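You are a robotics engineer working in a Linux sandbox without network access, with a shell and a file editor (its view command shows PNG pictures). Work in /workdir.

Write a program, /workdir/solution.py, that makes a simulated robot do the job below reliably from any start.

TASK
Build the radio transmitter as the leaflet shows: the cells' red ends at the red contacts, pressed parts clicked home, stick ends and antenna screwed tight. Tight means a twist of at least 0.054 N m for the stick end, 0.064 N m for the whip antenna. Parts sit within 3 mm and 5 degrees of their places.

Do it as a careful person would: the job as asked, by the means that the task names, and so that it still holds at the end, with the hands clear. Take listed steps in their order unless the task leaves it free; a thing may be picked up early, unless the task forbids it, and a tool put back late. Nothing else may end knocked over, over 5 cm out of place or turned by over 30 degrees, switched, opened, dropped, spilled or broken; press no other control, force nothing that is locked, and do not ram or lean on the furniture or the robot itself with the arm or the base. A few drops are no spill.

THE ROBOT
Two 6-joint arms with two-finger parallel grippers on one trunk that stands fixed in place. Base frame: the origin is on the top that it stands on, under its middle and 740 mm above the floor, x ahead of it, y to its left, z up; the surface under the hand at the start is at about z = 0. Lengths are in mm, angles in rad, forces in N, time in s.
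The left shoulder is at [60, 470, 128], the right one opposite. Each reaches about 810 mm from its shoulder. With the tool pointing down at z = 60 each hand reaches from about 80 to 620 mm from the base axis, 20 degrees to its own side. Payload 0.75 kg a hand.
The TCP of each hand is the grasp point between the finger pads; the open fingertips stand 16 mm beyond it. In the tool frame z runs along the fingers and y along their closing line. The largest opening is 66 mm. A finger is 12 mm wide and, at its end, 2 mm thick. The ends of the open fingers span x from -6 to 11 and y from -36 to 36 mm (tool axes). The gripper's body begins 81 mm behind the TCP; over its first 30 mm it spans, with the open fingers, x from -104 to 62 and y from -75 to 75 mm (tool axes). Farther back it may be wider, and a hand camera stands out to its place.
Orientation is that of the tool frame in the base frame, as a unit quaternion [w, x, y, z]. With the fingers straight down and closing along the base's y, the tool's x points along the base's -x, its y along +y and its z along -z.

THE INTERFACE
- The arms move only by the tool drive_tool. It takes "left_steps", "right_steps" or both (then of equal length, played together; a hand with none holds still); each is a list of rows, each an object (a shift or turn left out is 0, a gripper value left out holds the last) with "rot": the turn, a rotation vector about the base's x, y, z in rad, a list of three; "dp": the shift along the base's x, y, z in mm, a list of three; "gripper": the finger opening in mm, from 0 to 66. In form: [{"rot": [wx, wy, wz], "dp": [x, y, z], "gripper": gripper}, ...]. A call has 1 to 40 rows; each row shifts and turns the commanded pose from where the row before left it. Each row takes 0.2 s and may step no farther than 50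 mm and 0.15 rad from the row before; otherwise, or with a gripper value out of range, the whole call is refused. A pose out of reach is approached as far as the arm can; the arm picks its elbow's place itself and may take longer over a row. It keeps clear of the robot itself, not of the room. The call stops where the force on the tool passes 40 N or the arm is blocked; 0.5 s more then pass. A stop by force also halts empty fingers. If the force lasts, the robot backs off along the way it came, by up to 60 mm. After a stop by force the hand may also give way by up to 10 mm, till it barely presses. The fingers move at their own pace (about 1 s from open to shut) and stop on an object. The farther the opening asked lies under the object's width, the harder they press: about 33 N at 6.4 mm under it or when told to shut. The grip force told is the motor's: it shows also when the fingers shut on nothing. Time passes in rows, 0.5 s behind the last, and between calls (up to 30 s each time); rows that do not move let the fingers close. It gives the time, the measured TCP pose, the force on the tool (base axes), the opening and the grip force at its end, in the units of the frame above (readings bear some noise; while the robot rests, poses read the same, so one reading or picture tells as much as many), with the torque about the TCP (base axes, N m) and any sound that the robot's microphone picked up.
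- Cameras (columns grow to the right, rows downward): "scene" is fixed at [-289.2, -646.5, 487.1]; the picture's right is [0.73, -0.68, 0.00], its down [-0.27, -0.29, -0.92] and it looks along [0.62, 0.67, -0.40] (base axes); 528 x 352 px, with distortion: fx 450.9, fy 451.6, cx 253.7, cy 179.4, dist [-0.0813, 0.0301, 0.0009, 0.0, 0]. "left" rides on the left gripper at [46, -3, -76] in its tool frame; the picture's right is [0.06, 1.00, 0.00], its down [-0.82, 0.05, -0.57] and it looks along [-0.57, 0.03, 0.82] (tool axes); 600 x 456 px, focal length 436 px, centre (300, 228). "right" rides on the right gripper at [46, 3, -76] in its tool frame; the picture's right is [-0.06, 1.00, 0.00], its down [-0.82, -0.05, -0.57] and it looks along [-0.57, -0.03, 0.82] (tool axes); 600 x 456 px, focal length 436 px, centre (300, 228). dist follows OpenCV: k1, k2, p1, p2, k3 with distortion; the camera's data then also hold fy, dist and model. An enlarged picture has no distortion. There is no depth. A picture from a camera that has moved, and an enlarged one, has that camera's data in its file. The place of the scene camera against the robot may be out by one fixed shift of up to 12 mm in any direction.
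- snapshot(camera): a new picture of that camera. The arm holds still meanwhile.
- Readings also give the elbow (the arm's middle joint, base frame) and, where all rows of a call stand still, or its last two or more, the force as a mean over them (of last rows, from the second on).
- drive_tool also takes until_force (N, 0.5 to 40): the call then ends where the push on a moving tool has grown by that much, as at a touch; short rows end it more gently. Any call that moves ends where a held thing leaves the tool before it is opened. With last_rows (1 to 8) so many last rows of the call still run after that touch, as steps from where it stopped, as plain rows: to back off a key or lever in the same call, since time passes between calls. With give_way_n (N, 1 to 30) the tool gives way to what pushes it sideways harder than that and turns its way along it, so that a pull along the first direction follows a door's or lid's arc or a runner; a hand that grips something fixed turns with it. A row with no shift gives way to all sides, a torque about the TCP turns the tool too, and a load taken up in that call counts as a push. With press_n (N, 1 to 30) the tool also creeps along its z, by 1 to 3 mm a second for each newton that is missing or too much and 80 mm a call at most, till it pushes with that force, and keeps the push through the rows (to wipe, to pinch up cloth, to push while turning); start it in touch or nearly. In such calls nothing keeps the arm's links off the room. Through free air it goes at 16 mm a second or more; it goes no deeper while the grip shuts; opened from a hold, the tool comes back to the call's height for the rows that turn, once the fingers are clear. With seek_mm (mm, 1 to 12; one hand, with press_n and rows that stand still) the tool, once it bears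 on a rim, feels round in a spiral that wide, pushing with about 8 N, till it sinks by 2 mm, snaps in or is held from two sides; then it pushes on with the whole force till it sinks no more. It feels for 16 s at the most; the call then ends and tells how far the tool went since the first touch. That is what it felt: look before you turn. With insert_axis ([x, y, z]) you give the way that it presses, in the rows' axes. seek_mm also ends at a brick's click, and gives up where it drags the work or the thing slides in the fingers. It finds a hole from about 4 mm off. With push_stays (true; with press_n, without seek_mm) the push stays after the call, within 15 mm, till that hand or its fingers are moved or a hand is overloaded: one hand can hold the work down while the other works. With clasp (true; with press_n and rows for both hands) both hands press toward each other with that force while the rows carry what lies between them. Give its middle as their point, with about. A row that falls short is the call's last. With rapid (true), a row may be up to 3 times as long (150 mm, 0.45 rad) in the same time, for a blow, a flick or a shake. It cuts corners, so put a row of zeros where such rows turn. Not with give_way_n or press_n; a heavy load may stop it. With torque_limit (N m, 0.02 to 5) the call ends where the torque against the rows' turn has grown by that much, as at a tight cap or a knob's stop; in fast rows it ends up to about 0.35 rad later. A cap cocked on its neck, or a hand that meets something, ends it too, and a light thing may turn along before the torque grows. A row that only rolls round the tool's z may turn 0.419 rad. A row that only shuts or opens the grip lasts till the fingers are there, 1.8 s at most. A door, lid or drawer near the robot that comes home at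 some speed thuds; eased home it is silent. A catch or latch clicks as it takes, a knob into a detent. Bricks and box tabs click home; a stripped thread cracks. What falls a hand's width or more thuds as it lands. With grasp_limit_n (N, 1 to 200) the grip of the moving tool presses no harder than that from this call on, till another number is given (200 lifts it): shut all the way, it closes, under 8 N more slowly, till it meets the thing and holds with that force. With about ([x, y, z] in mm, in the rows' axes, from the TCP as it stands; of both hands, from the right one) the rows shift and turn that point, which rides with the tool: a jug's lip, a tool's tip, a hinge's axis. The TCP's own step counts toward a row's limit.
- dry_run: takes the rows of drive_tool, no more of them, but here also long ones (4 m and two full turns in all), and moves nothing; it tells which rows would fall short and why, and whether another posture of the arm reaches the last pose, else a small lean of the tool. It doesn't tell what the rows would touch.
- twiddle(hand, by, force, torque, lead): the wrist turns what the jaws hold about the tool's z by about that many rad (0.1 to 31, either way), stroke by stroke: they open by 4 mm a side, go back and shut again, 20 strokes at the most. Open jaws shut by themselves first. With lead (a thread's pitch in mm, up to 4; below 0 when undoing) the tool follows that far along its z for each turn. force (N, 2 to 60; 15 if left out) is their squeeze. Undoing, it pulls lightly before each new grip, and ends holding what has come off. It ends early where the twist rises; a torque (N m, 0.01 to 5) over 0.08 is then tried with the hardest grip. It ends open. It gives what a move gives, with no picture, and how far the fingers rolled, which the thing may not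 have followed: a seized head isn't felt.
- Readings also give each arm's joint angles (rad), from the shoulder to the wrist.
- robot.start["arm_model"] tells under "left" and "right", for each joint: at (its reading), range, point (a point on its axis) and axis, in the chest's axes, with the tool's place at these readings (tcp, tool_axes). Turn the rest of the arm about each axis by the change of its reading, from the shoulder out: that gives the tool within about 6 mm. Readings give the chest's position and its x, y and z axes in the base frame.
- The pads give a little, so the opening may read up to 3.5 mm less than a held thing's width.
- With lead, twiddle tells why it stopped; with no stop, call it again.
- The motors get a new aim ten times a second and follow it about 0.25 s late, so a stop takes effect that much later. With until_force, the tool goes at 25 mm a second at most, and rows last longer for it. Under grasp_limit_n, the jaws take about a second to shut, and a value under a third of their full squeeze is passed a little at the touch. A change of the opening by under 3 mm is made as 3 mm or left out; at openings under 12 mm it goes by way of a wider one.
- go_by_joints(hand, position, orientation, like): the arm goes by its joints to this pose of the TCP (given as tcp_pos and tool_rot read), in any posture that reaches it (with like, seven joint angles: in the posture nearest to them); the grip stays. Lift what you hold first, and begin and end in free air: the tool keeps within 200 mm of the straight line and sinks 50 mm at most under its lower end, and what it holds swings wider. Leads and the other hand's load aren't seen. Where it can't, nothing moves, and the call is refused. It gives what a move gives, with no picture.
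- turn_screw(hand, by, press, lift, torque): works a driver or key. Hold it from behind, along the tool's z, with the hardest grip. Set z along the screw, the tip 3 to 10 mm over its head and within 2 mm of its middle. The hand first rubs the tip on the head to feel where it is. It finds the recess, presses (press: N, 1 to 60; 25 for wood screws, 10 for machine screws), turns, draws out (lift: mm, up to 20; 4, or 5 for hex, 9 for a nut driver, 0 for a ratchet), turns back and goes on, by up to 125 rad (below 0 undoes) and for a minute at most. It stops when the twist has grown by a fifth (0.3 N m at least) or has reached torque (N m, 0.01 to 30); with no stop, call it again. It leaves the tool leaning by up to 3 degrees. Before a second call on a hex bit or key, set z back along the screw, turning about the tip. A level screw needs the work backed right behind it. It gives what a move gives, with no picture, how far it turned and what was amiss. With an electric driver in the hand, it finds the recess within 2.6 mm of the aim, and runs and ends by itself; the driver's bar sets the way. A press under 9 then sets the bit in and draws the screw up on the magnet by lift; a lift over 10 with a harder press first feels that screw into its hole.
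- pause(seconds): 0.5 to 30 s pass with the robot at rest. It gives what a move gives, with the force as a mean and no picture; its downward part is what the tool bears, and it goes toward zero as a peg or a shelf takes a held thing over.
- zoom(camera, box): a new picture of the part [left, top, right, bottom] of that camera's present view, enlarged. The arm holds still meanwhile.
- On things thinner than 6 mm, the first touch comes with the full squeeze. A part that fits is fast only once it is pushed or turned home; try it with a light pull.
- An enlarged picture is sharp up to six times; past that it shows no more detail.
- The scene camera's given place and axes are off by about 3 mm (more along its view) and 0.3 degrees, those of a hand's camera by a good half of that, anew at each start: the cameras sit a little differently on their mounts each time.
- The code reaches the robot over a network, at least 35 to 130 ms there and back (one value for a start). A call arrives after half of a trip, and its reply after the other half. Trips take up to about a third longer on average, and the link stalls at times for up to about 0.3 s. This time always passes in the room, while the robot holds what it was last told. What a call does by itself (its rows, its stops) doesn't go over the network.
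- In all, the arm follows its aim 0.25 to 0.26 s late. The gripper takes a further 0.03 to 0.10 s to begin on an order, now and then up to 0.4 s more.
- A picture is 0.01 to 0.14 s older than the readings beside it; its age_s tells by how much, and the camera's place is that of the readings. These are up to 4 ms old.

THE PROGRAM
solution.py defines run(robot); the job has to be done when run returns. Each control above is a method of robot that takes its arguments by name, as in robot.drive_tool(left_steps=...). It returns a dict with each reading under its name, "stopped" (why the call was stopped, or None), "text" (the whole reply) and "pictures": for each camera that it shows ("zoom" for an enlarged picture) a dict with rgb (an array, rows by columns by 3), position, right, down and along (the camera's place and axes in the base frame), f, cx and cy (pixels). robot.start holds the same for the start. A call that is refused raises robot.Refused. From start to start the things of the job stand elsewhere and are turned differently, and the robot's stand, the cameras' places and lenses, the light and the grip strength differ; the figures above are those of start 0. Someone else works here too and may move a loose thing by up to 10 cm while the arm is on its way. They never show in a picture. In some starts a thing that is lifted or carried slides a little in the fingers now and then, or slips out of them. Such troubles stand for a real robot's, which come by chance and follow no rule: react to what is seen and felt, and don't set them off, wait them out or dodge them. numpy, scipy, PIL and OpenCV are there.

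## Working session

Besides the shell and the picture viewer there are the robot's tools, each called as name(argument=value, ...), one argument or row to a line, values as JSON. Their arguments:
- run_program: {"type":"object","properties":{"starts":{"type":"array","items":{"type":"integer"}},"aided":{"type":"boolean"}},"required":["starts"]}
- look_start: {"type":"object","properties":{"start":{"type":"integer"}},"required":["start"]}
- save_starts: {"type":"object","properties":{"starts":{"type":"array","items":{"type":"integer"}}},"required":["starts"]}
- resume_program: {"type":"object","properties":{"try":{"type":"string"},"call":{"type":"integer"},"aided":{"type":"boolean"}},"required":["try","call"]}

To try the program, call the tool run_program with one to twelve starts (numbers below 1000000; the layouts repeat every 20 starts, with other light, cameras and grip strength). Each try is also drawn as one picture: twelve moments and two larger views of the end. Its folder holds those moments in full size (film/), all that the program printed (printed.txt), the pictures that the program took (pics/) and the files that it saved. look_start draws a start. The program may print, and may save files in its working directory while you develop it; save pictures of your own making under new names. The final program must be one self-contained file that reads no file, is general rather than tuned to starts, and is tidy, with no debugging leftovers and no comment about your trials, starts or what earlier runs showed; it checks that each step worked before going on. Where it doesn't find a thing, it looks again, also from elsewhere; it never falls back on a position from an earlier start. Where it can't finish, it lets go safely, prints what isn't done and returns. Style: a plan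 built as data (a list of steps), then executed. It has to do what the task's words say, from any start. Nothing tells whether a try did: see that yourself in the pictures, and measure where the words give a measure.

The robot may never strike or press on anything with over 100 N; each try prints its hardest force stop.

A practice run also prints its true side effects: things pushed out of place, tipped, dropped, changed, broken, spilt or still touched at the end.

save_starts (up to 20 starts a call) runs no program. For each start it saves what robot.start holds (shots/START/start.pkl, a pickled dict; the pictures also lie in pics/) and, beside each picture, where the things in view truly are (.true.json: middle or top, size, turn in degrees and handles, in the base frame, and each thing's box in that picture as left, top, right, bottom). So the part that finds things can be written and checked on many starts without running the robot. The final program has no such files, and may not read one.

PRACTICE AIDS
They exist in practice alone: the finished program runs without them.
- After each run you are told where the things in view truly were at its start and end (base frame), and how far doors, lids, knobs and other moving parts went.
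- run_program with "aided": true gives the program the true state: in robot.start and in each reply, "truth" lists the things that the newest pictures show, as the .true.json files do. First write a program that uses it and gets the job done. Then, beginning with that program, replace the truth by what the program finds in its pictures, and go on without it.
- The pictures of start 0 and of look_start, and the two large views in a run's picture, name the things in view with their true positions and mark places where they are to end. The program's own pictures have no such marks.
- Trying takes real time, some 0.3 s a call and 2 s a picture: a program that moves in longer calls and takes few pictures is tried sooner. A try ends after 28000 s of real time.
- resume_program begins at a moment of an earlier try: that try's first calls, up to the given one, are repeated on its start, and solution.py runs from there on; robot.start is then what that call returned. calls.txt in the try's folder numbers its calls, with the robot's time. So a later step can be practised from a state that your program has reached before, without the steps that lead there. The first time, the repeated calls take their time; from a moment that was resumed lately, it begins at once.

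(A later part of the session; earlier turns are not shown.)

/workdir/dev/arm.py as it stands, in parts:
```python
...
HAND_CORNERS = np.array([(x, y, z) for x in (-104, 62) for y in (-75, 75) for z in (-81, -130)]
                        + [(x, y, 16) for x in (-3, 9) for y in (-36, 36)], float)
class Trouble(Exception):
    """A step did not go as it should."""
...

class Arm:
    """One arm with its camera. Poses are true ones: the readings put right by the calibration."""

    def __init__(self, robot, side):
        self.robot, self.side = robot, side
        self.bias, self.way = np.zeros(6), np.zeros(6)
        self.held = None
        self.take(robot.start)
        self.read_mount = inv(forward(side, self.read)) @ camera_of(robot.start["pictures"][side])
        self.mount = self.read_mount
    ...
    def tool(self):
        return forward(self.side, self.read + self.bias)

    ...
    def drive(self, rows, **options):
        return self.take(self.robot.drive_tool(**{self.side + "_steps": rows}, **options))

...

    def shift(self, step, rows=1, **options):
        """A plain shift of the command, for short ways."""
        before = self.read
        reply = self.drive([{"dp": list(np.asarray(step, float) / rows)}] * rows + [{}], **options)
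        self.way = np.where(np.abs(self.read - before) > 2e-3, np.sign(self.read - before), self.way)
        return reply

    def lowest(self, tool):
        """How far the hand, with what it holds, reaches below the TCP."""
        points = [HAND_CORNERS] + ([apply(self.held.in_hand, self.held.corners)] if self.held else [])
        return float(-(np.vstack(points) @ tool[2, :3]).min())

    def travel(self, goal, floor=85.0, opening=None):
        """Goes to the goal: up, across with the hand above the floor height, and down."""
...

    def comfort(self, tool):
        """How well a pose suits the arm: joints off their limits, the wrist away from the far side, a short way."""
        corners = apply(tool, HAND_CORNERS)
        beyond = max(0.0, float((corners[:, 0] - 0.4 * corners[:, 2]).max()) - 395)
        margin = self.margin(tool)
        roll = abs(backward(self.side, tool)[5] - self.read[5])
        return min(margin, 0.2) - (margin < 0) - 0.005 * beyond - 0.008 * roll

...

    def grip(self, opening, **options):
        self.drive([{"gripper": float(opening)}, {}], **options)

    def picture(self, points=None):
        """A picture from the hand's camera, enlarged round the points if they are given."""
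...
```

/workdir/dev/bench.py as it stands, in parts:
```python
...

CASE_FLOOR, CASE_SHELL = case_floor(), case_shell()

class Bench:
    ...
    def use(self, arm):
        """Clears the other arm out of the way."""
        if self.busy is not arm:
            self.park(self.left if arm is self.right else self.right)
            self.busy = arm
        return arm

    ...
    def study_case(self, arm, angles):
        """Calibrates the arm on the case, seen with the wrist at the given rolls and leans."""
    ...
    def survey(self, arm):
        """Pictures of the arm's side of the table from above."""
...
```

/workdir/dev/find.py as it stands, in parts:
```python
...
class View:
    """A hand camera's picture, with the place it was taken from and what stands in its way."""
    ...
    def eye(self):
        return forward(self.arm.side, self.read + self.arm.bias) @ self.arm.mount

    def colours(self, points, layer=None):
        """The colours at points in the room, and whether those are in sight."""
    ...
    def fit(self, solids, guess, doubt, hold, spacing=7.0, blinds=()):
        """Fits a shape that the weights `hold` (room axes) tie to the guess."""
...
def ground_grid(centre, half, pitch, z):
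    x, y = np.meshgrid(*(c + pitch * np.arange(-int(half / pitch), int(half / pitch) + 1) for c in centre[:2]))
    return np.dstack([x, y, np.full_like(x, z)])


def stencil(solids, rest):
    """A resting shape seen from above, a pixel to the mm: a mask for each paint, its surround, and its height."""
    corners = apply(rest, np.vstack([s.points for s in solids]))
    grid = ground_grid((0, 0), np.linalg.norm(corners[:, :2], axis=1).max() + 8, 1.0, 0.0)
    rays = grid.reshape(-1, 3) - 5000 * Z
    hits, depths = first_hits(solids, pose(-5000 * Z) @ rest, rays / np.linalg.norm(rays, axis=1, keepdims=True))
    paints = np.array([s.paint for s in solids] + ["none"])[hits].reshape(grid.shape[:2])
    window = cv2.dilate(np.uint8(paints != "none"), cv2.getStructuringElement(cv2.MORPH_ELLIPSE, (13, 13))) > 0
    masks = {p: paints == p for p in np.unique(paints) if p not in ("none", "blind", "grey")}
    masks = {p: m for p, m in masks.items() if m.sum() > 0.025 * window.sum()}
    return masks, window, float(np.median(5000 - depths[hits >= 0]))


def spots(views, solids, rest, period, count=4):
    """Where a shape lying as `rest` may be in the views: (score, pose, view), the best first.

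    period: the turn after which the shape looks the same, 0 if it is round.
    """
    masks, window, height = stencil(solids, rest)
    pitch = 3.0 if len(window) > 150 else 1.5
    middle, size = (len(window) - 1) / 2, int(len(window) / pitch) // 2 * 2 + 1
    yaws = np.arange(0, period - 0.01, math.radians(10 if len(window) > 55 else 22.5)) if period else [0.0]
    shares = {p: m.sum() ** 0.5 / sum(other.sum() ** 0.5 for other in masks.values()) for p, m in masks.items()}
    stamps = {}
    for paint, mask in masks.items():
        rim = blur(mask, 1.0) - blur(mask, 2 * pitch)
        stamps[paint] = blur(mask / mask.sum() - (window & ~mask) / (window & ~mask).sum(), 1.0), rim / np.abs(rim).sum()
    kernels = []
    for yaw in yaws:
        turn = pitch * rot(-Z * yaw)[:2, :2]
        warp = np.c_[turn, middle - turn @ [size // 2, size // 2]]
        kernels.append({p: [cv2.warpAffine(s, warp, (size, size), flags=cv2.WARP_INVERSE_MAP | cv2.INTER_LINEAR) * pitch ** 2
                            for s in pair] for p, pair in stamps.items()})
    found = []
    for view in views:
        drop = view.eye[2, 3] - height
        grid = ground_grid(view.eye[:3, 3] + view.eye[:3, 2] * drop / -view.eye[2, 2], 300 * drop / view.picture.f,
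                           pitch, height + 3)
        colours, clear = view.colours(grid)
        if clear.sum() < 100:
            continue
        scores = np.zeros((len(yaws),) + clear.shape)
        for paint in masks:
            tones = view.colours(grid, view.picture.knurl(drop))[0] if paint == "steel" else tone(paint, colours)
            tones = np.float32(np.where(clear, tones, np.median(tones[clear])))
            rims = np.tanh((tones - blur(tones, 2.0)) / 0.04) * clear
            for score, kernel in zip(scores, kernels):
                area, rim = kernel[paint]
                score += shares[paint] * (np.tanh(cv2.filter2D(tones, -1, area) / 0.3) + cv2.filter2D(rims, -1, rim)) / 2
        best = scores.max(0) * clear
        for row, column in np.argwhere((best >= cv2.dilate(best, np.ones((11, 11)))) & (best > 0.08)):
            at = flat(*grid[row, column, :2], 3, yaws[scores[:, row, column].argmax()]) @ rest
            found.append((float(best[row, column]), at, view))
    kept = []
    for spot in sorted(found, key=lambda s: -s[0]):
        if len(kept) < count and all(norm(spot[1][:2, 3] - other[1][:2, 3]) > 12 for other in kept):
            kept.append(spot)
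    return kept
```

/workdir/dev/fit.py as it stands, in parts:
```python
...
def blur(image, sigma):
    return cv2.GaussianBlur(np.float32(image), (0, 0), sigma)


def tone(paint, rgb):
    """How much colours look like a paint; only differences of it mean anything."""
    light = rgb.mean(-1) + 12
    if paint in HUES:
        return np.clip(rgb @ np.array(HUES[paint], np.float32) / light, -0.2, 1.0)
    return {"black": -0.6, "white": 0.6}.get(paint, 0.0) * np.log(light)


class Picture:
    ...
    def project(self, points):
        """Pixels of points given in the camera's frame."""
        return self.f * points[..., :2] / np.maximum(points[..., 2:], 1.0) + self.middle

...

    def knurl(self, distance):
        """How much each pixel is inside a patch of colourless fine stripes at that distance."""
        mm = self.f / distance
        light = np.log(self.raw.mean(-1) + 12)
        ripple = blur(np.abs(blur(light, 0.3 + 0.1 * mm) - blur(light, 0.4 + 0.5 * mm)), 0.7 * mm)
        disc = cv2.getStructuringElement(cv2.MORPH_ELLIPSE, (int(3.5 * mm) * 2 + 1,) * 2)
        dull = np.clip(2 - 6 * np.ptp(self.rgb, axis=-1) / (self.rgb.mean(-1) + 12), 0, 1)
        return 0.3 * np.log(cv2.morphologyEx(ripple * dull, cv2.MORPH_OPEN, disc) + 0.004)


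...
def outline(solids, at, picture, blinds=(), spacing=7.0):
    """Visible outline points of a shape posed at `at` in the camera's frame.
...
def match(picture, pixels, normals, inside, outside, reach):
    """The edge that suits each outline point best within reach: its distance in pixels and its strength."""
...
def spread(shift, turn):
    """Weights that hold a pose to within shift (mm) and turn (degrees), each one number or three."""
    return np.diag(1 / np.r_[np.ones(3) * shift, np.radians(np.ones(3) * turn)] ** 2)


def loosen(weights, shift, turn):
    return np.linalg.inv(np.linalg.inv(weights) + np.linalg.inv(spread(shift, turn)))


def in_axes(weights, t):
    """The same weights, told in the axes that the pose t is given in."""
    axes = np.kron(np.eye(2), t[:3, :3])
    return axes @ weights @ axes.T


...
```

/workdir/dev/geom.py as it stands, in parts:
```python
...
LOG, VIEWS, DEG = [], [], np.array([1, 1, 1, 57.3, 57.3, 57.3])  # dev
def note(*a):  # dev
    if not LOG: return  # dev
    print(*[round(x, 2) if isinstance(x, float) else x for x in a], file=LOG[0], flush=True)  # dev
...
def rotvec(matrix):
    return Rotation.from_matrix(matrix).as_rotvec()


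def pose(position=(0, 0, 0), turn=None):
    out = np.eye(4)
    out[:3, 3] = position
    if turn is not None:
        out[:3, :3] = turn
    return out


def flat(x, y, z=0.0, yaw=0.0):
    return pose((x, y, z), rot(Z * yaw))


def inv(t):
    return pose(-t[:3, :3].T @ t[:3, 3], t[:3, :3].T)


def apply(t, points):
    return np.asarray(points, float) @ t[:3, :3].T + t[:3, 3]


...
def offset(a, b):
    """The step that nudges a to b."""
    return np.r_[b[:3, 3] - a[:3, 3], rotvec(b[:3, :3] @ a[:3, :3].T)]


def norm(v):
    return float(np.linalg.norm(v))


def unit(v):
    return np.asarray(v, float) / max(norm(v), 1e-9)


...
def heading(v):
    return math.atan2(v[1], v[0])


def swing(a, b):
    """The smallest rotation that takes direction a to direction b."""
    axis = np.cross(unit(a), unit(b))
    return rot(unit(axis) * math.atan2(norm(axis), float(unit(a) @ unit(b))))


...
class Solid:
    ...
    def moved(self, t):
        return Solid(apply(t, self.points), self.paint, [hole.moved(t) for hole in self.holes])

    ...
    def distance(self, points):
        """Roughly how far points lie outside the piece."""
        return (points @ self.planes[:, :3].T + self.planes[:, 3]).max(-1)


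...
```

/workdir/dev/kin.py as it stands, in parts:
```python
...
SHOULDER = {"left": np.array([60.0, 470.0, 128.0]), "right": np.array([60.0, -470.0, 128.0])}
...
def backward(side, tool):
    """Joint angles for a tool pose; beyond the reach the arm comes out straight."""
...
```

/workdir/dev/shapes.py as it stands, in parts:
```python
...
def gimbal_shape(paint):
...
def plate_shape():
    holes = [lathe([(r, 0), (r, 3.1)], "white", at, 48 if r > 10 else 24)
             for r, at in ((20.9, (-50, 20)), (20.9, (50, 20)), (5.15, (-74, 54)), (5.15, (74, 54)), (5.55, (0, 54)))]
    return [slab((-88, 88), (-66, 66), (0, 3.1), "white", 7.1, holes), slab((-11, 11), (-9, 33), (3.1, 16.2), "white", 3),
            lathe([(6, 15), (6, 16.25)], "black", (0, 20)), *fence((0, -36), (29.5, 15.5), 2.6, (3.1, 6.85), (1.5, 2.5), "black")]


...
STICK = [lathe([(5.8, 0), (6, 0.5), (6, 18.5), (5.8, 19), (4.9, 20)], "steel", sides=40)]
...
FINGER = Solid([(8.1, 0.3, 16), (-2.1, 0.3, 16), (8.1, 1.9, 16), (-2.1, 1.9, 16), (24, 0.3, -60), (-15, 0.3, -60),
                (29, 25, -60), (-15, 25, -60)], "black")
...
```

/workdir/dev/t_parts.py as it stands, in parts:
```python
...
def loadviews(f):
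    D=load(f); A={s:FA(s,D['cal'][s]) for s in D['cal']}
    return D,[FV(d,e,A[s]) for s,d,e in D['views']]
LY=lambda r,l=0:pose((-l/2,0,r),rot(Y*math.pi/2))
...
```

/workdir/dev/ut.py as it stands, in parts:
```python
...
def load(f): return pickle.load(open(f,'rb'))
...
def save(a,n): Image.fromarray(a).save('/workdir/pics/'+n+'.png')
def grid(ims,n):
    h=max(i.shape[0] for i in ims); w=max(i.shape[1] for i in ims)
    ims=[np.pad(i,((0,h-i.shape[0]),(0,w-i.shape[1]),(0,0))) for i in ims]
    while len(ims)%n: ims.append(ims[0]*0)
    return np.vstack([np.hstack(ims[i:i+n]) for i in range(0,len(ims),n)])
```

```bash
cd /workdir/dev; python3 - <<'E'
s=open('fit.py').read()
s=s.replace("return 0.3 * np.log(cv2.morphologyEx(ripple * dull, cv2.MORPH_OPEN, disc) + 0.004)","return 0.5 * np.log(np.maximum(cv2.morphologyEx(ripple * dull, cv2.MORPH_OPEN, disc), 1.4 * np.median(ripple)))")
open('fit.py','w').write(s)
s=open('find.py').read()
s=s.replace("def spots(views, solids, rest, period, count=4):","def spots(views, solids, rest, period, count=4, allowed=None):")
s=s.replace("        best = scores.max(0) * clear\n","        best = scores.max(0) * (clear & allowed(grid) if allowed else clear)\n")
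s=s.replace("period: the turn after which the shape looks the same, 0 if it is round.","period: the turn after which the shape looks the same, 0 if it is round. allowed tells which points count.")
open('find.py','w').write(s)
E
cat > t2.py <<'E'
from t_parts import *
for st in (2,4,5,8):
    D,V=loadviews(f'../runs/013_start{st}/shots.pkl'); V=[v for v in V if v.arm.side=='right']
    def allowed(g):
        ok=(np.abs(apply(inv(D['case']),g))[...,:2]>(100,72)).any(-1)
        for x in D['truth']:
            if 'gimbal' in x['name'] and 'tray' not in x['name']: ok&=np.linalg.norm(g[...,:2]-x['centre'][:2],axis=-1)>31
        return ok
    T=[np.array(x['centre']) for x in D['truth'] if x['name']=='stick end']
    for rest,per in((LY(6,20),math.pi),(np.eye(4),0)):
        print(st,*['%.2f%s%s'%(sc,'*' if min(norm((apply(at,(0,0,10))-x)[:2]) for x in T)<14 else ' ',at[:2,3].round()) for sc,at,v in spots(V,STICK,rest,per,6,allowed)])
E
python3 t2.py
```

```text
2 0.75 [ 307. -156.] 0.74 [ 498. -182.] 0.72*[ 232. -203.] 0.70 [ 396. -249.] 0.69 [ 415. -368.] 0.67 [ 392. -281.]
2 0.87 [490.   2.] 0.83 [ 326. -261.] 0.82 [ 316. -222.] 0.81 [ 333. -303.] 0.79 [ 490. -152.] 0.78 [ 214. -269.]
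4 0.83*[ 349. -194.] 0.79*[ 298. -112.] 0.72 [ 441. -315.] 0.72 [ 262. -369.] 0.70 [ 216. -299.] 0.70*[ 365. -200.]
4 0.86 [ 255. -260.] 0.86 [ 275. -260.] 0.83 [ 383. -185.] 0.81 [ 248. -209.] 0.81 [ 358. -100.] 0.81 [ 250. -162.]
5 0.79*[ 301. -294.] 0.77*[ 266. -273.] 0.75*[ 248. -278.] 0.70 [ 208. -143.] 0.68 [ 429. -362.] 0.67 [ 433. -288.]
5 0.78 [ 215. -189.] 0.78 [ 354. -308.] 0.77 [ 296. -302.] 0.77 [ 206. -265.] 0.76 [ 394. -308.] 0.76 [ 383. -325.]
8 0.81*[ 217. -119.] 0.77*[ 264. -244.] 0.73 [ 416. -255.] 0.73 [ 374. -292.] 0.72 [ 531. -176.] 0.72 [ 128. -391.]
8 0.90 [ 490. -179.] 0.83 [ 491. -194.] 0.83 [ 346. -253.] 0.82 [ 349. -205.] 0.82 [ 371. -284.] 0.80 [ 244. -176.]
```

```bash
cd /workdir/dev; python3 - <<'E'
s=open('arm.py').read()
a=s.index('    def comfort(self, tool):'); b=s.index('    def grip(self')
s=s[:a]+'''    def descend(self, goal, heights):
        """Comes down onto the goal by way of these heights, put right at each. False if something is in the way."""
        rest = self.force
        for k, height in enumerate(heights):
            miss = offset(self.tool, pose(Z * height) @ goal)
            self.shift(miss[:3], miss[3:] * (k == 0 and norm(miss[3:]) > 0.008))
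            note("   down", height, offset(pose(Z * height) @ goal, self.tool) * DEG, self.force)  # dev
            if self.reply["stopped"] or (self.force[2] - rest[2] > 9 and self.tool[2, 3] - goal[2, 3] > height + 2):
                return False
        return True

    def comfort(self, tool):
        """How well a pose suits the arm: joints off their limits, the hand away from the leaflet, a short way."""
        margin = self.margin(tool)
        roll = abs(backward(self.side, tool)[5] - self.read[5])
        return min(margin, 0.2) - (margin < 0) - 0.005 * overreach(tool) - 0.008 * roll

    def gaze(self, point, distance, rolls=np.linspace(-2.75, 2.75, 12), lean=0.6):
        """The most comfortable pose in which the camera looks at the point; lean 0.6 looks straight down."""
        options = []
        for roll in rolls:
            turn = grip_turn(heading(SHOULDER[self.side] - point) + roll, lean)
            options.append(pose(point - turn @ (self.mount[:3, 2] * distance + self.mount[:3, 3]), turn))
        return max(options, key=self.comfort)

'''+s[b:]
a=s.index('    def shift(self'); b=s.index('    def lowest(self')
s=s[:a]+'''    def shift(self, step, turn=(0, 0, 0), pace=20.0, **options):
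        """A plain shift of the command, for short ways."""
        before, rows = self.read, int(max(norm(step) / pace, norm(turn) / 0.1)) + 1
        reply = self.drive([{"dp": list(np.divide(step, rows)), "rot": list(np.divide(turn, rows))}] * rows + [{}], **options)
        self.way = np.where(np.abs(self.read - before) > 2e-3, np.sign(self.read - before), self.way)
        return reply

'''+s[b:]
s=s.replace('''class Arm:
''','''def overreach(tool):
    """How far the hand stands out beyond the far edge of the work, where the leaflet leans."""
    corners = apply(tool, HAND_CORNERS)
    return max(0.0, float((corners[:, 0] - 0.45 * corners[:, 2]).max()) - 395)


class Arm:
''')
open('arm.py','w').write(s)
E
cat > parts.py <<'E'
from arm import *

# ---------------------------------------------------------------- the kit's parts


class Kind:
    """A sort of part.

    side: the arm on whose side it is laid out. period: the turn after which it is the same again (0: round).
    grips: (the point between the fingertips, the width there, the azimuths that the hand may have).
    entry: how far above its place it meets its seat. rest: how it lies on a flat top.
    """

    def __init__(self, name, solids, side, period, grips, entry, leans=(0, 0.25, -0.25), rest=np.eye(4), twist=0.0):
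        self.name, self.solids, self.side, self.period, self.grips = name, solids, side, period, grips
        self.entry, self.leans, self.rest, self.twist = entry, leans, rest, twist
        points = np.vstack([s.points for s in solids])
        low, high = points.min(0), points.max(0)
        self.corners = np.array([(x, y, z) for x in (low[0], high[0]) for y in (low[1], high[1]) for z in (low[2], high[2])])
        self.radius = float(np.linalg.norm(points[:, :2], axis=1).max())

    def grasps(self):
        """The TCP's poses in the part's frame, each with the width that the fingers meet."""
        pad = np.array([1.0 if self.twist else 3.0, 0, 16])
        for point, width, azimuths in self.grips:
            for turn in (grip_turn(azimuth, lean) for azimuth in azimuths for lean in self.leans):
                yield pose(point - turn @ pad, turn), width

    def turns(self):
        return [flat(0, 0, 0, yaw) for yaw in np.arange(0, 6.28, self.period or math.pi / 8)]


class Part:
    """A part that has been found: its place in the room, and its pose in the hand while it is held."""

    def __init__(self, kind, place, hold):
        self.kind, self.solids, self.corners = kind, kind.solids, kind.corners
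        self.place, self.hold, self.in_hand = place, hold, None


ALONG, ACROSS, ROUND = (0, math.pi), (math.pi / 2, -math.pi / 2), np.arange(16) * math.pi / 8
CELL = Kind("cell", CELL, "right", 2 * math.pi, [((x, 0, 4), 17.7, ALONG) for x in (0, -9, 9)], 7)
MODULE = Kind("radio module", MODULE, "left", math.pi, [((0, 0, 7.5), 26.1, ACROSS), ((0, 0, 9.5), 34.1, ALONG)], 5)
RED, BLUE = (Kind(paint + " gimbal", gimbal_shape(paint), "right", math.pi / 2, [((0, 0, 11), 45.8, ALONG + ACROSS)], 8)
             for paint in ("red", "blue"))
PLATE = Kind("face plate", plate_shape(), "left", 2 * math.pi, [((0, 3, 6), 22, ACROSS)], 13, rest=pose(8 * Z))
SCREEN = Kind("screen", SCREEN, "left", math.pi, [((x, 0, 5.5), 29.8, ALONG) for x in (0, -10, 10)], 4)
KNOB = Kind("trim knob", KNOB, "right", 0, [((0, 0, 4), 17, ROUND)], 9)
STICK = Kind("stick end", STICK, "right", 0, [((0, 0, 7), 12, ROUND)], 9, (0,), twist=0.054)
ANTENNA = Kind("whip antenna", ANTENNA, "right", 0, [((0, 0, 3.5), 15.3, ROUND)], 8, (0,), twist=0.064)
E
cat > work.py <<'E'
from bench import *
from parts import *

# ---------------------------------------------------------------- handling parts

FINGER_POINTS = np.vstack([FINGER.points[:4] + share * (FINGER.points[4:] - FINGER.points[:4])
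                           for share in (0, 0.04, 0.08, 0.14, 0.22, 0.32, 0.45, 0.6, 0.8)])
FINGER_POINTS = np.vstack([FINGER_POINTS, (FINGER_POINTS[::2] + FINGER_POINTS[1::2]) / 2])


def clearance(tool, opening, solids):
    """The least gap between the open fingers and the solids, which share a frame with the tool's pose."""
    points = FINGER_POINTS + (0, opening / 2, 0)
    points = apply(tool, np.vstack([points, points * (1, -1, 1)]))
    near = [s for s in solids if norm(s.centre - tool[:3, 3]) < s.radius + 90]
    return min([float(s.distance(points).min()) for s in near], default=50.0)


def raised(t, height):
    return pose(Z * height) @ t


class Worker(Bench):
    def __init__(self, robot):
        super().__init__(robot)
        self.gone = []

    def box(self, kind, place, border):
        """Points that frame a part, with a border round it."""
        corners = apply(place, kind.corners)
        return np.vstack([corners + border * np.array(step) for step in ((1, 1, 0), (1, -1, 0), (-1, 1, 0), (-1, -1, 0))])

    def open_table(self, points):
        return (np.abs(apply(inv(self.case), points))[..., :2] > (98, 70)).any(-1)

    def inspect(self, arm, kind, guess):
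        """Takes a close look from above at a place where a part may be."""
        centre = apply(guess, kind.corners.mean(0))
        goal = max((arm.gaze(centre, 175 + kind.radius * 0.6, lean=lean) for lean in (0.6, 0.45)), key=arm.comfort)
        if arm.margin(goal) < 0 or overreach(goal) > 10:
            return None, None
        arm.travel(goal, opening=66)
        view = View(arm, self.box(kind, guess, 18))
        fits = [view.fit(kind.solids, at, 3, spread((6, 6, 3), (4, 4, 10)))
                for _, at, _ in spots([view], kind.solids, kind.rest, kind.period, 2, self.open_table)]
        found = max(fits, key=lambda f: f.share * min(f.count, 60), default=None)
        note("inspect", kind.name, guess[:3, 3], [(round(f.share, 2), f.count, f.place[:3, 3]) for f in fits])  # dev
        if found is None or found.share < 0.6 or found.count < 30:
            return None, view
        return Part(kind, found.place, found.hold), view

    def locate(self, kind):
        arm = self.left if kind.side == "left" else self.right
        for attempt in range(3):
            self.use(arm)
            if attempt or not any(v.arm is arm for v in self.views):
                self.survey(arm)
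            candidates = spots([v for v in self.views if v.arm is arm], kind.solids, kind.rest, kind.period, 5, self.open_table)
            for score, at, _ in candidates:
                if score > 0.8 * candidates[0][0] and all(norm(at[:2, 3] - spot) > 12 for k, spot in self.gone if k is kind):
                    part, view = self.inspect(arm, kind, at)
                    if part:
                        return arm, part, view
        raise Trouble("the %s is not to be seen" % kind.name)

    def choose(self, arm, part, seat):
        """The best grasp of a part for taking it to its seat: the grasp, its width, and the seat's turn that suits."""
        kind, best = part.kind, (-np.inf,)
        for grasp, width in kind.grasps():
            take = part.place @ grasp
            ease = min(arm.comfort(take), arm.comfort(raised(take, 35)))
            for turn in kind.turns()[:1 if not kind.period else None] if ease > -0.9 else []:
                at = seat @ turn @ grasp
                put = self.case @ at
                facing = float(at[:2, 0] @ unit(at[:2, 3] + (0, 1e-3)))
                score = ease + min(arm.comfort(put), arm.comfort(raised(put, kind.entry + 30))) + 0.04 * facing \
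                    + 0.03 * min(clearance(at, width + 6, self.solids), 3) - 0.25 * abs(grasp[2, 0]) - 0.003 * norm(apply(grasp, (3, 0, 16))[:2])
                best = max(best, (score, grasp, width, seat @ turn), key=lambda b: b[0])
        note("choose", best[0], best[2], best[1][:3, 0], best[3][:3, 0])  # dev
        if best[0] < -0.5:
            raise Trouble("no grasp takes the %s to its place" % kind.name)
        return best[1:]

    def level(self, part, place):
        """A fitted pose with the turns that the part's shape leaves open set as they were."""
        if part.kind is CELL:
            x = place[:3, 0]
            y = unit(np.cross(Z, x))
            return pose(apply(place, 9 * Z) - 9 * np.cross(x, y), np.c_[x, y, np.cross(x, y)])
        return place

    def pick(self, arm, part, grasp, width):
        kind = part.kind
        opening = min(66, width + 14)
        part.place = self.level(part, part.place)
        arm.travel(raised(part.place @ grasp, 32), opening=opening)
        view = View(arm, self.box(kind, part.place, 6))
        found = view.fit(kind.solids, part.place, 2.5, loosen(part.hold, 0.7, 0.3))
        note("hover", found.share, found.count, offset(part.place, found.place) * DEG, found.place[:3, 3], rotvec(found.place[:3, :3]) * 57.3)  # dev
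        save_overlay(view, kind.solids, found, "hover")  # dev
        if found.share < 0.5:
            raise Trouble("the %s has moved" % kind.name)
        part.place = self.level(part, found.place)
        if not arm.descend(part.place @ grasp, (22, 12, 5, 1.5, 0)):
            arm.shift(30 * Z)
            raise Trouble("the fingers met something beside the %s" % kind.name)
        part.in_hand = inv(arm.tool) @ part.place
        arm.grip(0)
        note("gripped", arm.width, width, arm.force)  # dev
        if not -4.5 < arm.width - width < 1.5:
            arm.grip(opening)
            arm.shift(30 * Z)
            raise Trouble("the fingers missed the %s" % kind.name)
        arm.held = part
        self.gone.append((kind, part.place[:2, 3]))
        arm.shift(25 * Z, pace=8)

    def measure(self, arm):
        """Sees how the held part sits between the fingers."""
        part, arm.held = arm.held, None
        guess = arm.tool @ part.in_hand
        view = View(arm, self.box(part.kind, guess, 3))
        arm.held = part
        found = view.fit(part.solids, arm.tool @ part.in_hand, 2.5, in_axes(spread((2, 1, 1.2), (2, 3, 2)), arm.tool), 5)
        note("in hand", found.share, found.count, offset(part.in_hand, inv(arm.tool) @ found.place) * DEG, (inv(arm.tool) @ found.place)[:3, 3], arm.width)  # dev
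        save_overlay(view, part.solids, found, "hand")  # dev
        part.in_hand = inv(arm.tool) @ found.place

    def sight(self, arm, points=None):
        """Puts the case's place right by a picture from where the hand is."""
        view = View(arm, points)
        found = view.fit(self.solids, self.case, 2, spread((2, 2, 0.7), (0.25, 0.25, 0.7)), 5)
        note("sight", found.share, found.count, offset(self.case, found.place) * DEG)  # dev
        save_overlay(view, self.solids, found, "case")  # dev
        self.case = found.place

    def aim(self, arm, seat):
        """The tool's pose that puts the held part on its seat."""
        part = arm.held
        place = self.case @ seat
        if not part.kind.period:
            place = pose(place[:3, 3], swing((arm.tool @ part.in_hand)[:3, 2], place[:3, 2]) @ (arm.tool @ part.in_hand)[:3, :3])
        return place @ inv(part.in_hand)

    def present(self, arm, seat):
        """Carries the held part to its seat and lowers it till it just enters."""
        kind = arm.held.kind
        arm.travel(raised(self.case @ seat @ inv(arm.held.in_hand), kind.entry + 24), floor=62)
        self.measure(arm)
        self.sight(arm)
        arm.descend(self.aim(arm, seat), kind.entry + np.array([15, 8, 4, 2]))
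        self.sight(arm)
        return arm.descend(self.aim(arm, seat), kind.entry + np.array([0.5, -1.5]))
E
cat > devtools.py <<'E'
def save_overlay(view, solids, found, tag, n=[0]):  # dev
    if not LOG: return  # dev
    pic = view.picture; im = view.data["rgb"].copy(); n[0] += 1  # dev
    P, N, a, b = outline(solids, found.at, pic, view.blinds, 5)  # dev
    if len(P):  # dev
        px = pic.project(apply(found.at, P)); sh, st = match(pic, px, N, a, b, 2.5)  # dev
        for p, s, t in zip(px, sh, st): cv2.circle(im, (int(p[0]), int(p[1])), 1, (0, 255, 255) if (t > 0.05 and abs(s) < 1.0 + pic.f / 1500) else (255, 0, 255), -1)  # dev
    cv2.imwrite("o%03d_%s.jpg" % (n[0], tag), im[..., ::-1]); note("      pic", n[0])  # dev
E
sed -i 's/^CASE_FLOOR, CASE_SHELL/CASE_FLOOR, CASE_SHELL/' bench.py
cat > e5.py <<'E'
def said(r): return [l for l in r['text'].split('\n') if not l.startswith(('left_','right_','chest','time'))]
def run(robot):
    LOG.append(open('log.txt','w')); b=Worker(robot); t=time.time()
    try:
        for a in b.arms: b.study_case(a,[(1.5,.5),(-1.5,.5),(0,.1),(2.4,.1),(-2.4,.1),(1.1,0)])
        note('case',b.case[:3,3],heading(b.case[:3,0])*57.3)
        for kind,seat in[(CELL,flat(-42,-38,10.3)),(CELL,flat(42,-38,10.3)),(MODULE,flat(0,16,6.5)),(RED,flat(-50,20,6.5)),(BLUE,flat(50,20,6.5)),(PLATE,flat(0,0,30)),(SCREEN,flat(0,-36,33.1)),(KNOB,flat(-74,54,34)),(KNOB,flat(74,54,34))]:
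            note('=====',kind.name,time.time()-t)
            arm,part,view=b.locate(kind); grasp,width,seat=b.choose(arm,part,seat); b.pick(arm,part,grasp,width)
            b.present(arm,seat); goal=b.aim(arm,seat)
            for F in(6,12,18,25):
                r=arm.drive([{}]*5,press_n=F,insert_axis=[0,0,-1]); note('press',F,offset(goal,arm.tool)*DEG,arm.force,arm.width,said(r),{k:v for k,v in r.items() if 'sound' in k})
                if 'click' in r['text']: break
            arm.grip(width+6); arm.held=None; note('open',said(arm.reply)); arm.shift(35*Z,pace=10)
            v=View(arm,b.box(kind,b.case@seat,25)); c=v.fit(b.solids,b.case,2,spread((2,2,.7),(.25,.25,.7)),5,[(kind.solids,b.case@seat)])
            f=v.fit(kind.solids,c.place@seat,2,spread(2,2),5,[(b.solids,c.place)]); save_overlay(v,kind.solids,f,'set')
            note('set',c.share,offset(b.case,c.place)*DEG,f.share,offset(seat,inv(c.place)@f.place)*DEG,[(x['name'],x['centre'],x['yaw'],x['foot_top_z']) for x in v.arm.robot.snapshot(camera=arm.side)['truth'] if kind.name in x['name']])
            b.solids=(b.solids if kind is not PLATE else b.solids[len(CASE_FLOOR):])+[s.moved(seat) for s in kind.solids]
    except Exception: note(traceback.format_exc())
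E
sed -i 's/^from bench import \*$/from bench import */' work.py; ./mk.sh geom.py kin.py fit.py shapes.py arm.py find.py parts.py bench.py devtools.py work.py e5.py; cd ..; python3 -c "import solution"
```

```text
(no output)
```

run_program(
  starts=[1],
  aided=true,
)

```text
start 1: the program ran to its end; ended at 95 s after 52 calls; force stops 0; side effects: none; picture: runs/015_start1/film.png
truly, at the start (base frame, mm): transmitter case middle [235.0, -2.0, 22.0], turned -127.0 degrees; red gimbal middle [364.0, -188.0, 28.0], turned -91.0 degrees; blue gimbal middle [362.0, -268.0, 28.0], turned -91.0 degrees; face plate middle [300.0, 261.0, 19.0], turned -85.0 degrees; screen middle [183.0, 295.0, 12.0], turned -85.0 degrees; radio module middle [206.0, 189.0, 14.0], turned -130.0 degrees; stick end middle [294.0, -174.0, 16.0], turned -91.0 degrees; trim knob middle [275.0, -312.0, 13.0], turned -26.0 degrees; round cell middle [191.0, -277.0, 15.0], turned -80.0 degrees; stick end middle [262.0, -207.0, 12.0], turned 73.0 degrees; trim knob middle [431.0, -348.0, 8.0], turned 24.0 degrees; round cell middle [208.0, -353.0, 18.0], turned 31.0 degrees; whip antenna middle [361.0, -334.0, 40.0], turned -91.0 degrees; gimbal tray middle [292.0, -252.0, 8.0], turned -91.0 degrees; transmitter leaflet middle [537.0, -95.0, 133.0], turned -88.0 degrees; face plate tray middle [265.0, 257.0, 7.0], turned -85.0 degrees
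truly, at the end (base frame, mm): transmitter case middle [235.0, -2.0, 22.0], turned -127.0 degrees; red gimbal middle [364.0, -188.0, 28.0], turned -91.0 degrees; blue gimbal middle [362.0, -268.0, 28.0], turned -91.0 degrees; face plate middle [300.0, 261.0, 19.0], turned -85.0 degrees; screen middle [183.0, 295.0, 12.0], turned -85.0 degrees; radio module middle [206.0, 189.0, 14.0], turned -130.0 degrees; stick end middle [294.0, -174.0, 16.0], turned -91.0 degrees; trim knob middle [275.0, -312.0, 13.0], turned -26.0 degrees; round cell middle [194.0, -277.0, 15.0], turned -80.0 degrees; stick end middle [263.0, -205.0, 11.0], turned 75.0 degrees; trim knob middle [431.0, -348.0, 8.0], turned 24.0 degrees; round cell middle [208.0, -353.0, 18.0], turned 31.0 degrees; whip antenna middle [361.0, -334.0, 40.0], turned -91.0 degrees; gimbal tray middle [292.0, -252.0, 8.0], turned -91.0 degrees; face plate tray middle [265.0, 257.0, 7.0], turned -85.0 degrees; transmitter leaflet middle [537.0, -95.0, 133.0], turned -88.0 degrees
```

```bash
cd /workdir/runs/015_start1; cut -c1-220 log.txt | grep -v study; ls
```

```text
case? left 0.45 0.8 342 [231.48   8.27   7.  ]
case? right 0.46 0.86 367 [237.54   7.15   2.79]
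case [237.05  -2.39  -0.12] -127.89
===== cell 46.36
inspect cell [ 189.13 -276.95    3.  ] [(0.73, 70, array([ 188.75, -276.95,    5.98])), (0.29, 19, array([ 197.42, -331.05,    3.26]))]
choose 0.34 17.7 [-1.  0.  0.] [1. 0. 0.]
hover 0.84 123 [-0.03  1.44  0.85  0.15 -0.87 -0.05] [ 188.75 -275.5     6.83] [  1.07  -0.22 -80.77]
      pic 1
   down 22 [ 0.71  0.4  -0.07  0.12 -0.23 -0.1 ] [ 0.3 -0.1  3. ]
   down 12 [-0.23  0.69 -0.12  0.11 -0.22 -0.11] [0.2 0.7 3.7]
   down 5 [-0.56 -0.05  0.6   0.09 -0.3  -0.02] [-0.4  1.4  3.7]
   down 1.5 [ 0.    0.32  2.53  0.14 -0.43 -0.11] [-3.9 -4.8 19.8]
Traceback (most recent call last):
  File "solution.py", line 1058, in run
    arm,part,view=b.locate(kind); grasp,width,seat=b.choose(arm,part,seat); b.pick(arm,part,grasp,width)
                                                                            ~~~~~~^^^^^^^^^^^^^^^^^^^^^^
  File "solution.py", line 1002, in pick
    raise Trouble("the fingers met something beside the %s" % kind.name)
<run_path>.Trouble: the fingers met something beside the cell

calls.txt
film
film.png
log.txt
o001_hover.jpg
pics
printed.txt
solution.py
```

```bash
cd /workdir/runs/015_start1; ls pics | tail -6; python3 -c "
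import cv2,glob,numpy as np
f=sorted(glob.glob('pics/*zoom*.png'))
cv2.imwrite('/workdir/pics/a.png',np.hstack([cv2.imread(f[-2]),cv2.imread('o001_hover.jpg')]))"
```

```text
053_right.json
053_right.png
056_zoom.json
056_zoom.png
059_zoom.json
059_zoom.png
```

View /workdir/pics/a.png

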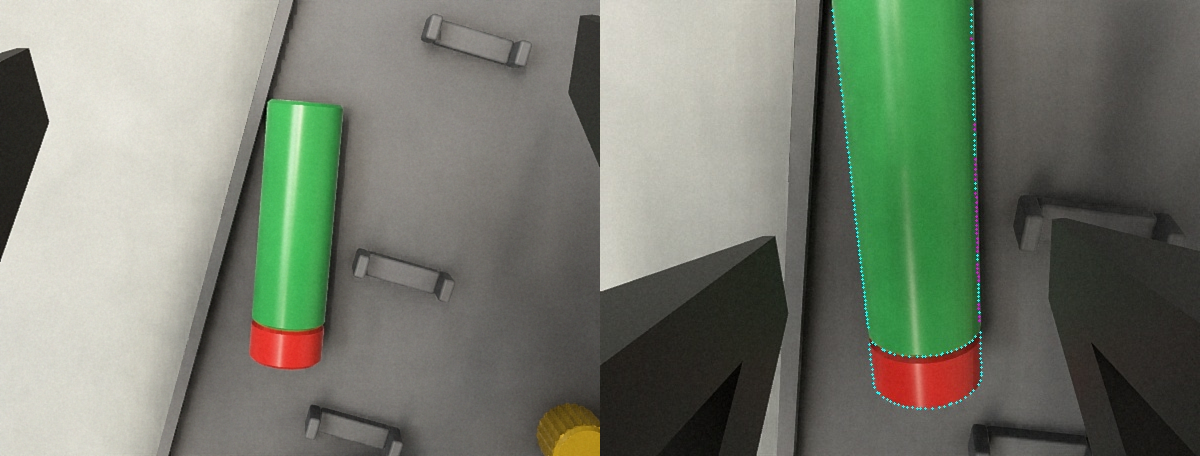

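```bash
cd /workdir/dev; python3 - <<'E'
s=open('fit.py').read()
s=s.replace('''    def knurl(self''','''    def creases(self):
        """1 where the picture has a sharp edge, else 0; soft shadows don't count."""
        light, scale = np.log(self.raw + 25), 0.55 + self.f / 1500
        ripple = blur(np.abs(blur(light, scale) - blur(light, 2 * scale)).max(-1), scale)
        return np.float32(ripple > 0.008 + 2.2 * np.median(ripple))

    def knurl(self''')
open('fit.py','w').write(s)
E
cat > t2.py <<'E'
from t_parts import *
import json
ims=[]
def show(d):
    p=Picture(d); im=d['rgb'].copy(); m=p.creases()>0; im[m]=im[m]*.4+np.array([150,0,0]); return im
for f in ('056_zoom',):
    j=json.load(open(f'../runs/015_start1/pics/{f}.json')); j['rgb']=np.array(Image.open(f'../runs/015_start1/pics/{f}.png').convert('RGB')); ims.append(show(j))
for st,k in ((2,0),(5,1),(8,0),(4,6),(5,8)):
    D,V=loadviews(f'../runs/013_start{st}/shots.pkl'); ims.append(show(V[k].data))
save(grid(ims,3),'a')
E
python3 t2.py
```

```text
(no output)
```

View /workdir/pics/a.png

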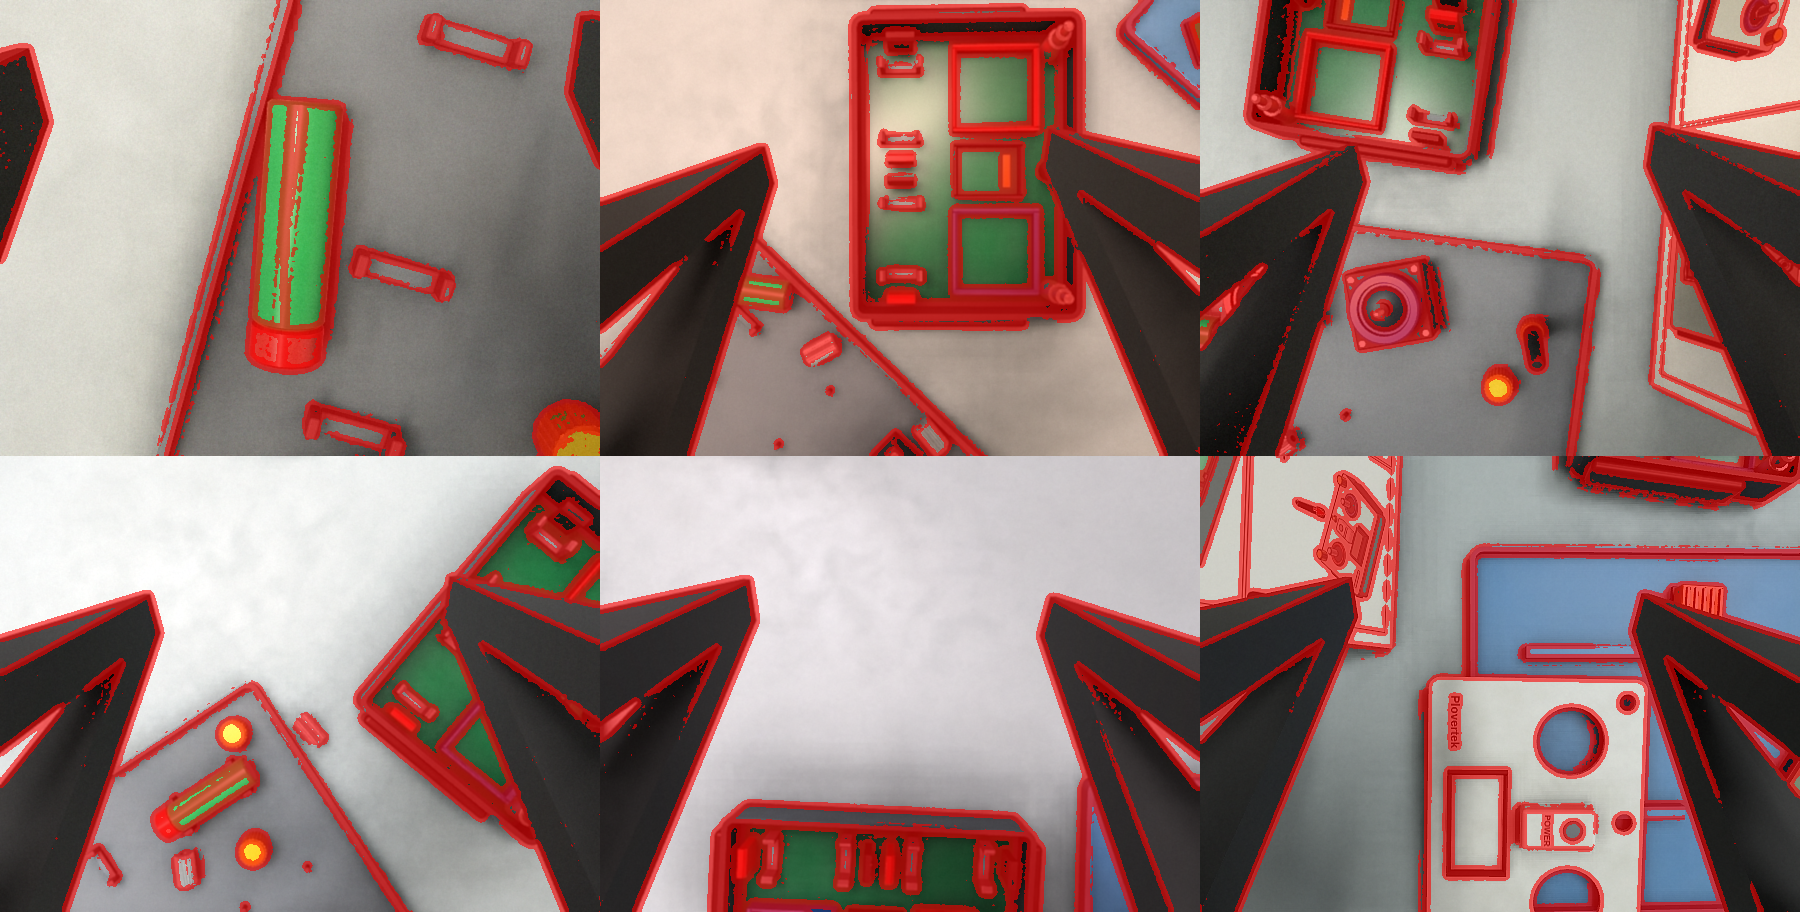

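```bash
cd /workdir/dev; python3 - <<'E'
s=open('find.py').read()
s=s.replace('''    """A resting shape seen from above, a pixel to the mm: a mask for each paint, its surround, and its height."""''','''    """A resting shape seen from above, a pixel to the mm: each paint's mask and height, and the shape's surround."""''')
s=s.replace('''    return masks, window, float(np.median(5000 - depths[hits >= 0]))''','''    return masks, {p: 5000 - float(np.median(depths[m.ravel()])) for p, m in masks.items()}, window''')
s=s.replace("masks, window, height = stencil","masks, heights, window = stencil")
s=s.replace("count=4, allowed=None):","count=4):").replace(" allowed tells which points count.","")
a=s.index("        drop = view.eye[2, 3] - height"); b=s.index("        for row, column in np.argwhere")
s=s[:a]+'''        eye = view.eye
        drop = eye[2, 3] - min(heights.values())
        grid = ground_grid(eye[:3, 3] + eye[:3, 2] * drop / -eye[2, 2], 300 * drop / view.picture.f, pitch, 3)
        clear = view.colours(grid + min(heights.values()) * Z)[1]
        if clear.sum() < 100:
            continue
        scores = np.zeros((len(yaws),) + clear.shape)
        for paint, height in heights.items():
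            layer = view.picture.knurl(drop) if paint == "steel" else tone(paint, view.picture.rgb)
            tones = view.picture.colours(view.picture.project(apply(inv(eye), grid + height * Z)), np.float32(layer))
            tones = np.float32(np.where(clear, tones, np.median(tones[clear])))
            rims = np.tanh((tones - blur(tones, 2.0)) / 0.04) * clear
            for score, kernel in zip(scores, kernels):
                area, rim = kernel[paint]
                score += shares[paint] * (np.tanh(cv2.filter2D(tones, -1, area) / 0.3) + cv2.filter2D(rims, -1, rim)) / 2
        best = scores.max(0) * clear
'''+s[b:]
open('find.py','w').write(s)
s=open('geom.py').read()
s=s.replace('''def inv(t):''','''def raised(t, height):
    return pose(Z * height) @ t


def inv(t):''')
s+='''

def cloud(solids):
    """Points along the edges of a shape, about 1.5 mm apart."""
    points = np.vstack([np.linspace(a, b, int(norm(b - a) / 1.5) + 2) for s in solids for a, b in zip(s.a, s.b)])
    return points[np.unique((points / 1.2).round(), axis=0, return_index=True)[1]]
'''
open('geom.py','w').write(s)
E
python3 t_parts.py | grep -v stick | head -32
```

```text
-- 2
red gimbal    0.42/0.46(86)* 0.35/0.12(14)  0.33/0.13(25)  0.33/0.20(34)  0.6s 
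blue gimbal   0.53/0.43(84)* 0.28/0.24(38)  0.27/0.09(12)  0.26/0.51(89)  0.6s 
face plate    0.38/0.97(349)* 0.26/0.24(84)  0.20/0.20(102)  0.19/0.20(101)  1.2s 
screen        0.61/0.98(127)* 0.44/0.16(11)  0.43/0.31(29)  0.40/0.34(45)  1.1s 
radio module  0.75/1.00(12)* 0.50/0.52(25)  0.46/0.51(25)  0.35/0.48(28)  2.0s 
round cell    0.86/0.97(69)* 0.86/0.97(70)* 0.51/0.38(21)  0.50/0.42(30)  2.0s 
trim knob     0.94/0.71(17)* 0.90/1.00(23)* 0.68/0.46(12)  0.65/0.23(6)  0.2s 
whip antenna  0.63/0.94(33)* 0.47/0.30(18)  0.47/0.16(5)  0.46/0.17(7)  0.3s 
-- 4
red gimbal    0.64/0.85(186)* 0.29/0.13(12)  0.26/0.14(23)  0.26/0.15(21)  0.6s 
blue gimbal   0.62/0.61(119)* 0.27/0.14(11)  0.26/0.21(37)  0.26/0.19(25)  0.6s 
face plate    0.57/0.96(586)* 0.31/0.42(186)  0.29/0.14(20)  0.28/0.23(133)  1.1s 
screen        0.63/0.99(134)* 0.58/0.48(63)  0.55/0.42(55)  0.53/0.36(49)  1.0s 
radio module  0.73/1.00(67)* 0.56/0.83(24)  0.55/0.55(16)  0.46/0.33(27)  1.9s 
round cell    0.88/0.96(74)* 0.85/0.94(65)* 0.62/0.62(43)* 0.44/0.24(15)  1.9s 
trim knob     0.92/0.88(22)* 0.88/0.88(22)* 0.66/0.46(12)  0.65/0.35(9)  0.2s 
whip antenna  0.61/0.97(32)* 0.48/0.25(13)  0.41/0.00(0)  0.41/0.26(15)  0.2s 
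-- 5
red gimbal    0.54/0.57(116)* 0.36/0.26(50)  0.32/0.16(30)  0.28/0.16(27)  0.6s 
blue gimbal   0.44/0.56(100)* 0.34/0.18(31)  0.31/0.22(42)  0.29/0.16(28)  0.6s 
face plate    0.42/0.99(440)* 0.26/0.27(64)  0.25/0.18(70)  0.25/0.22(134)  1.2s 
screen        0.60/0.96(129)* 0.54/0.06(5)  0.52/0.08(6)  0.50/0.49(34)  1.1s 
radio module  0.68/0.82(50)* 0.45/0.51(39)  0.45/0.73(41)  0.38/0.17(10)* 2.1s 
round cell    0.89/1.00(65)* 0.83/1.00(65)* 0.59/0.21(14)  0.52/0.38(31)  2.0s 
trim knob     0.93/0.87(20)* 0.89/0.92(23)* 0.78/0.41(11)  0.63/0.50(12)  0.2s 
whip antenna  0.64/0.93(39)* 0.43/0.12(3)  0.42/0.22(6)  0.42/0.07(2)  0.3s 
-- 8
red gimbal    0.52/0.50(94)* 0.32/0.17(23)  0.28/0.13(15)  0.28/0.11(21)  0.6s 
blue gimbal   0.59/0.60(128)* 0.28/0.25(51)  0.28/0.21(30)  0.27/0.15(16)  0.6s 
face plate    0.62/0.99(469)* 0.27/0.36(190)  0.26/0.41(145)  0.26/0.65(177)  1.2s 
screen        0.57/0.98(131)* 0.49/0.20(17)  0.44/0.49(63)  0.44/0.63(72)  1.2s 
```

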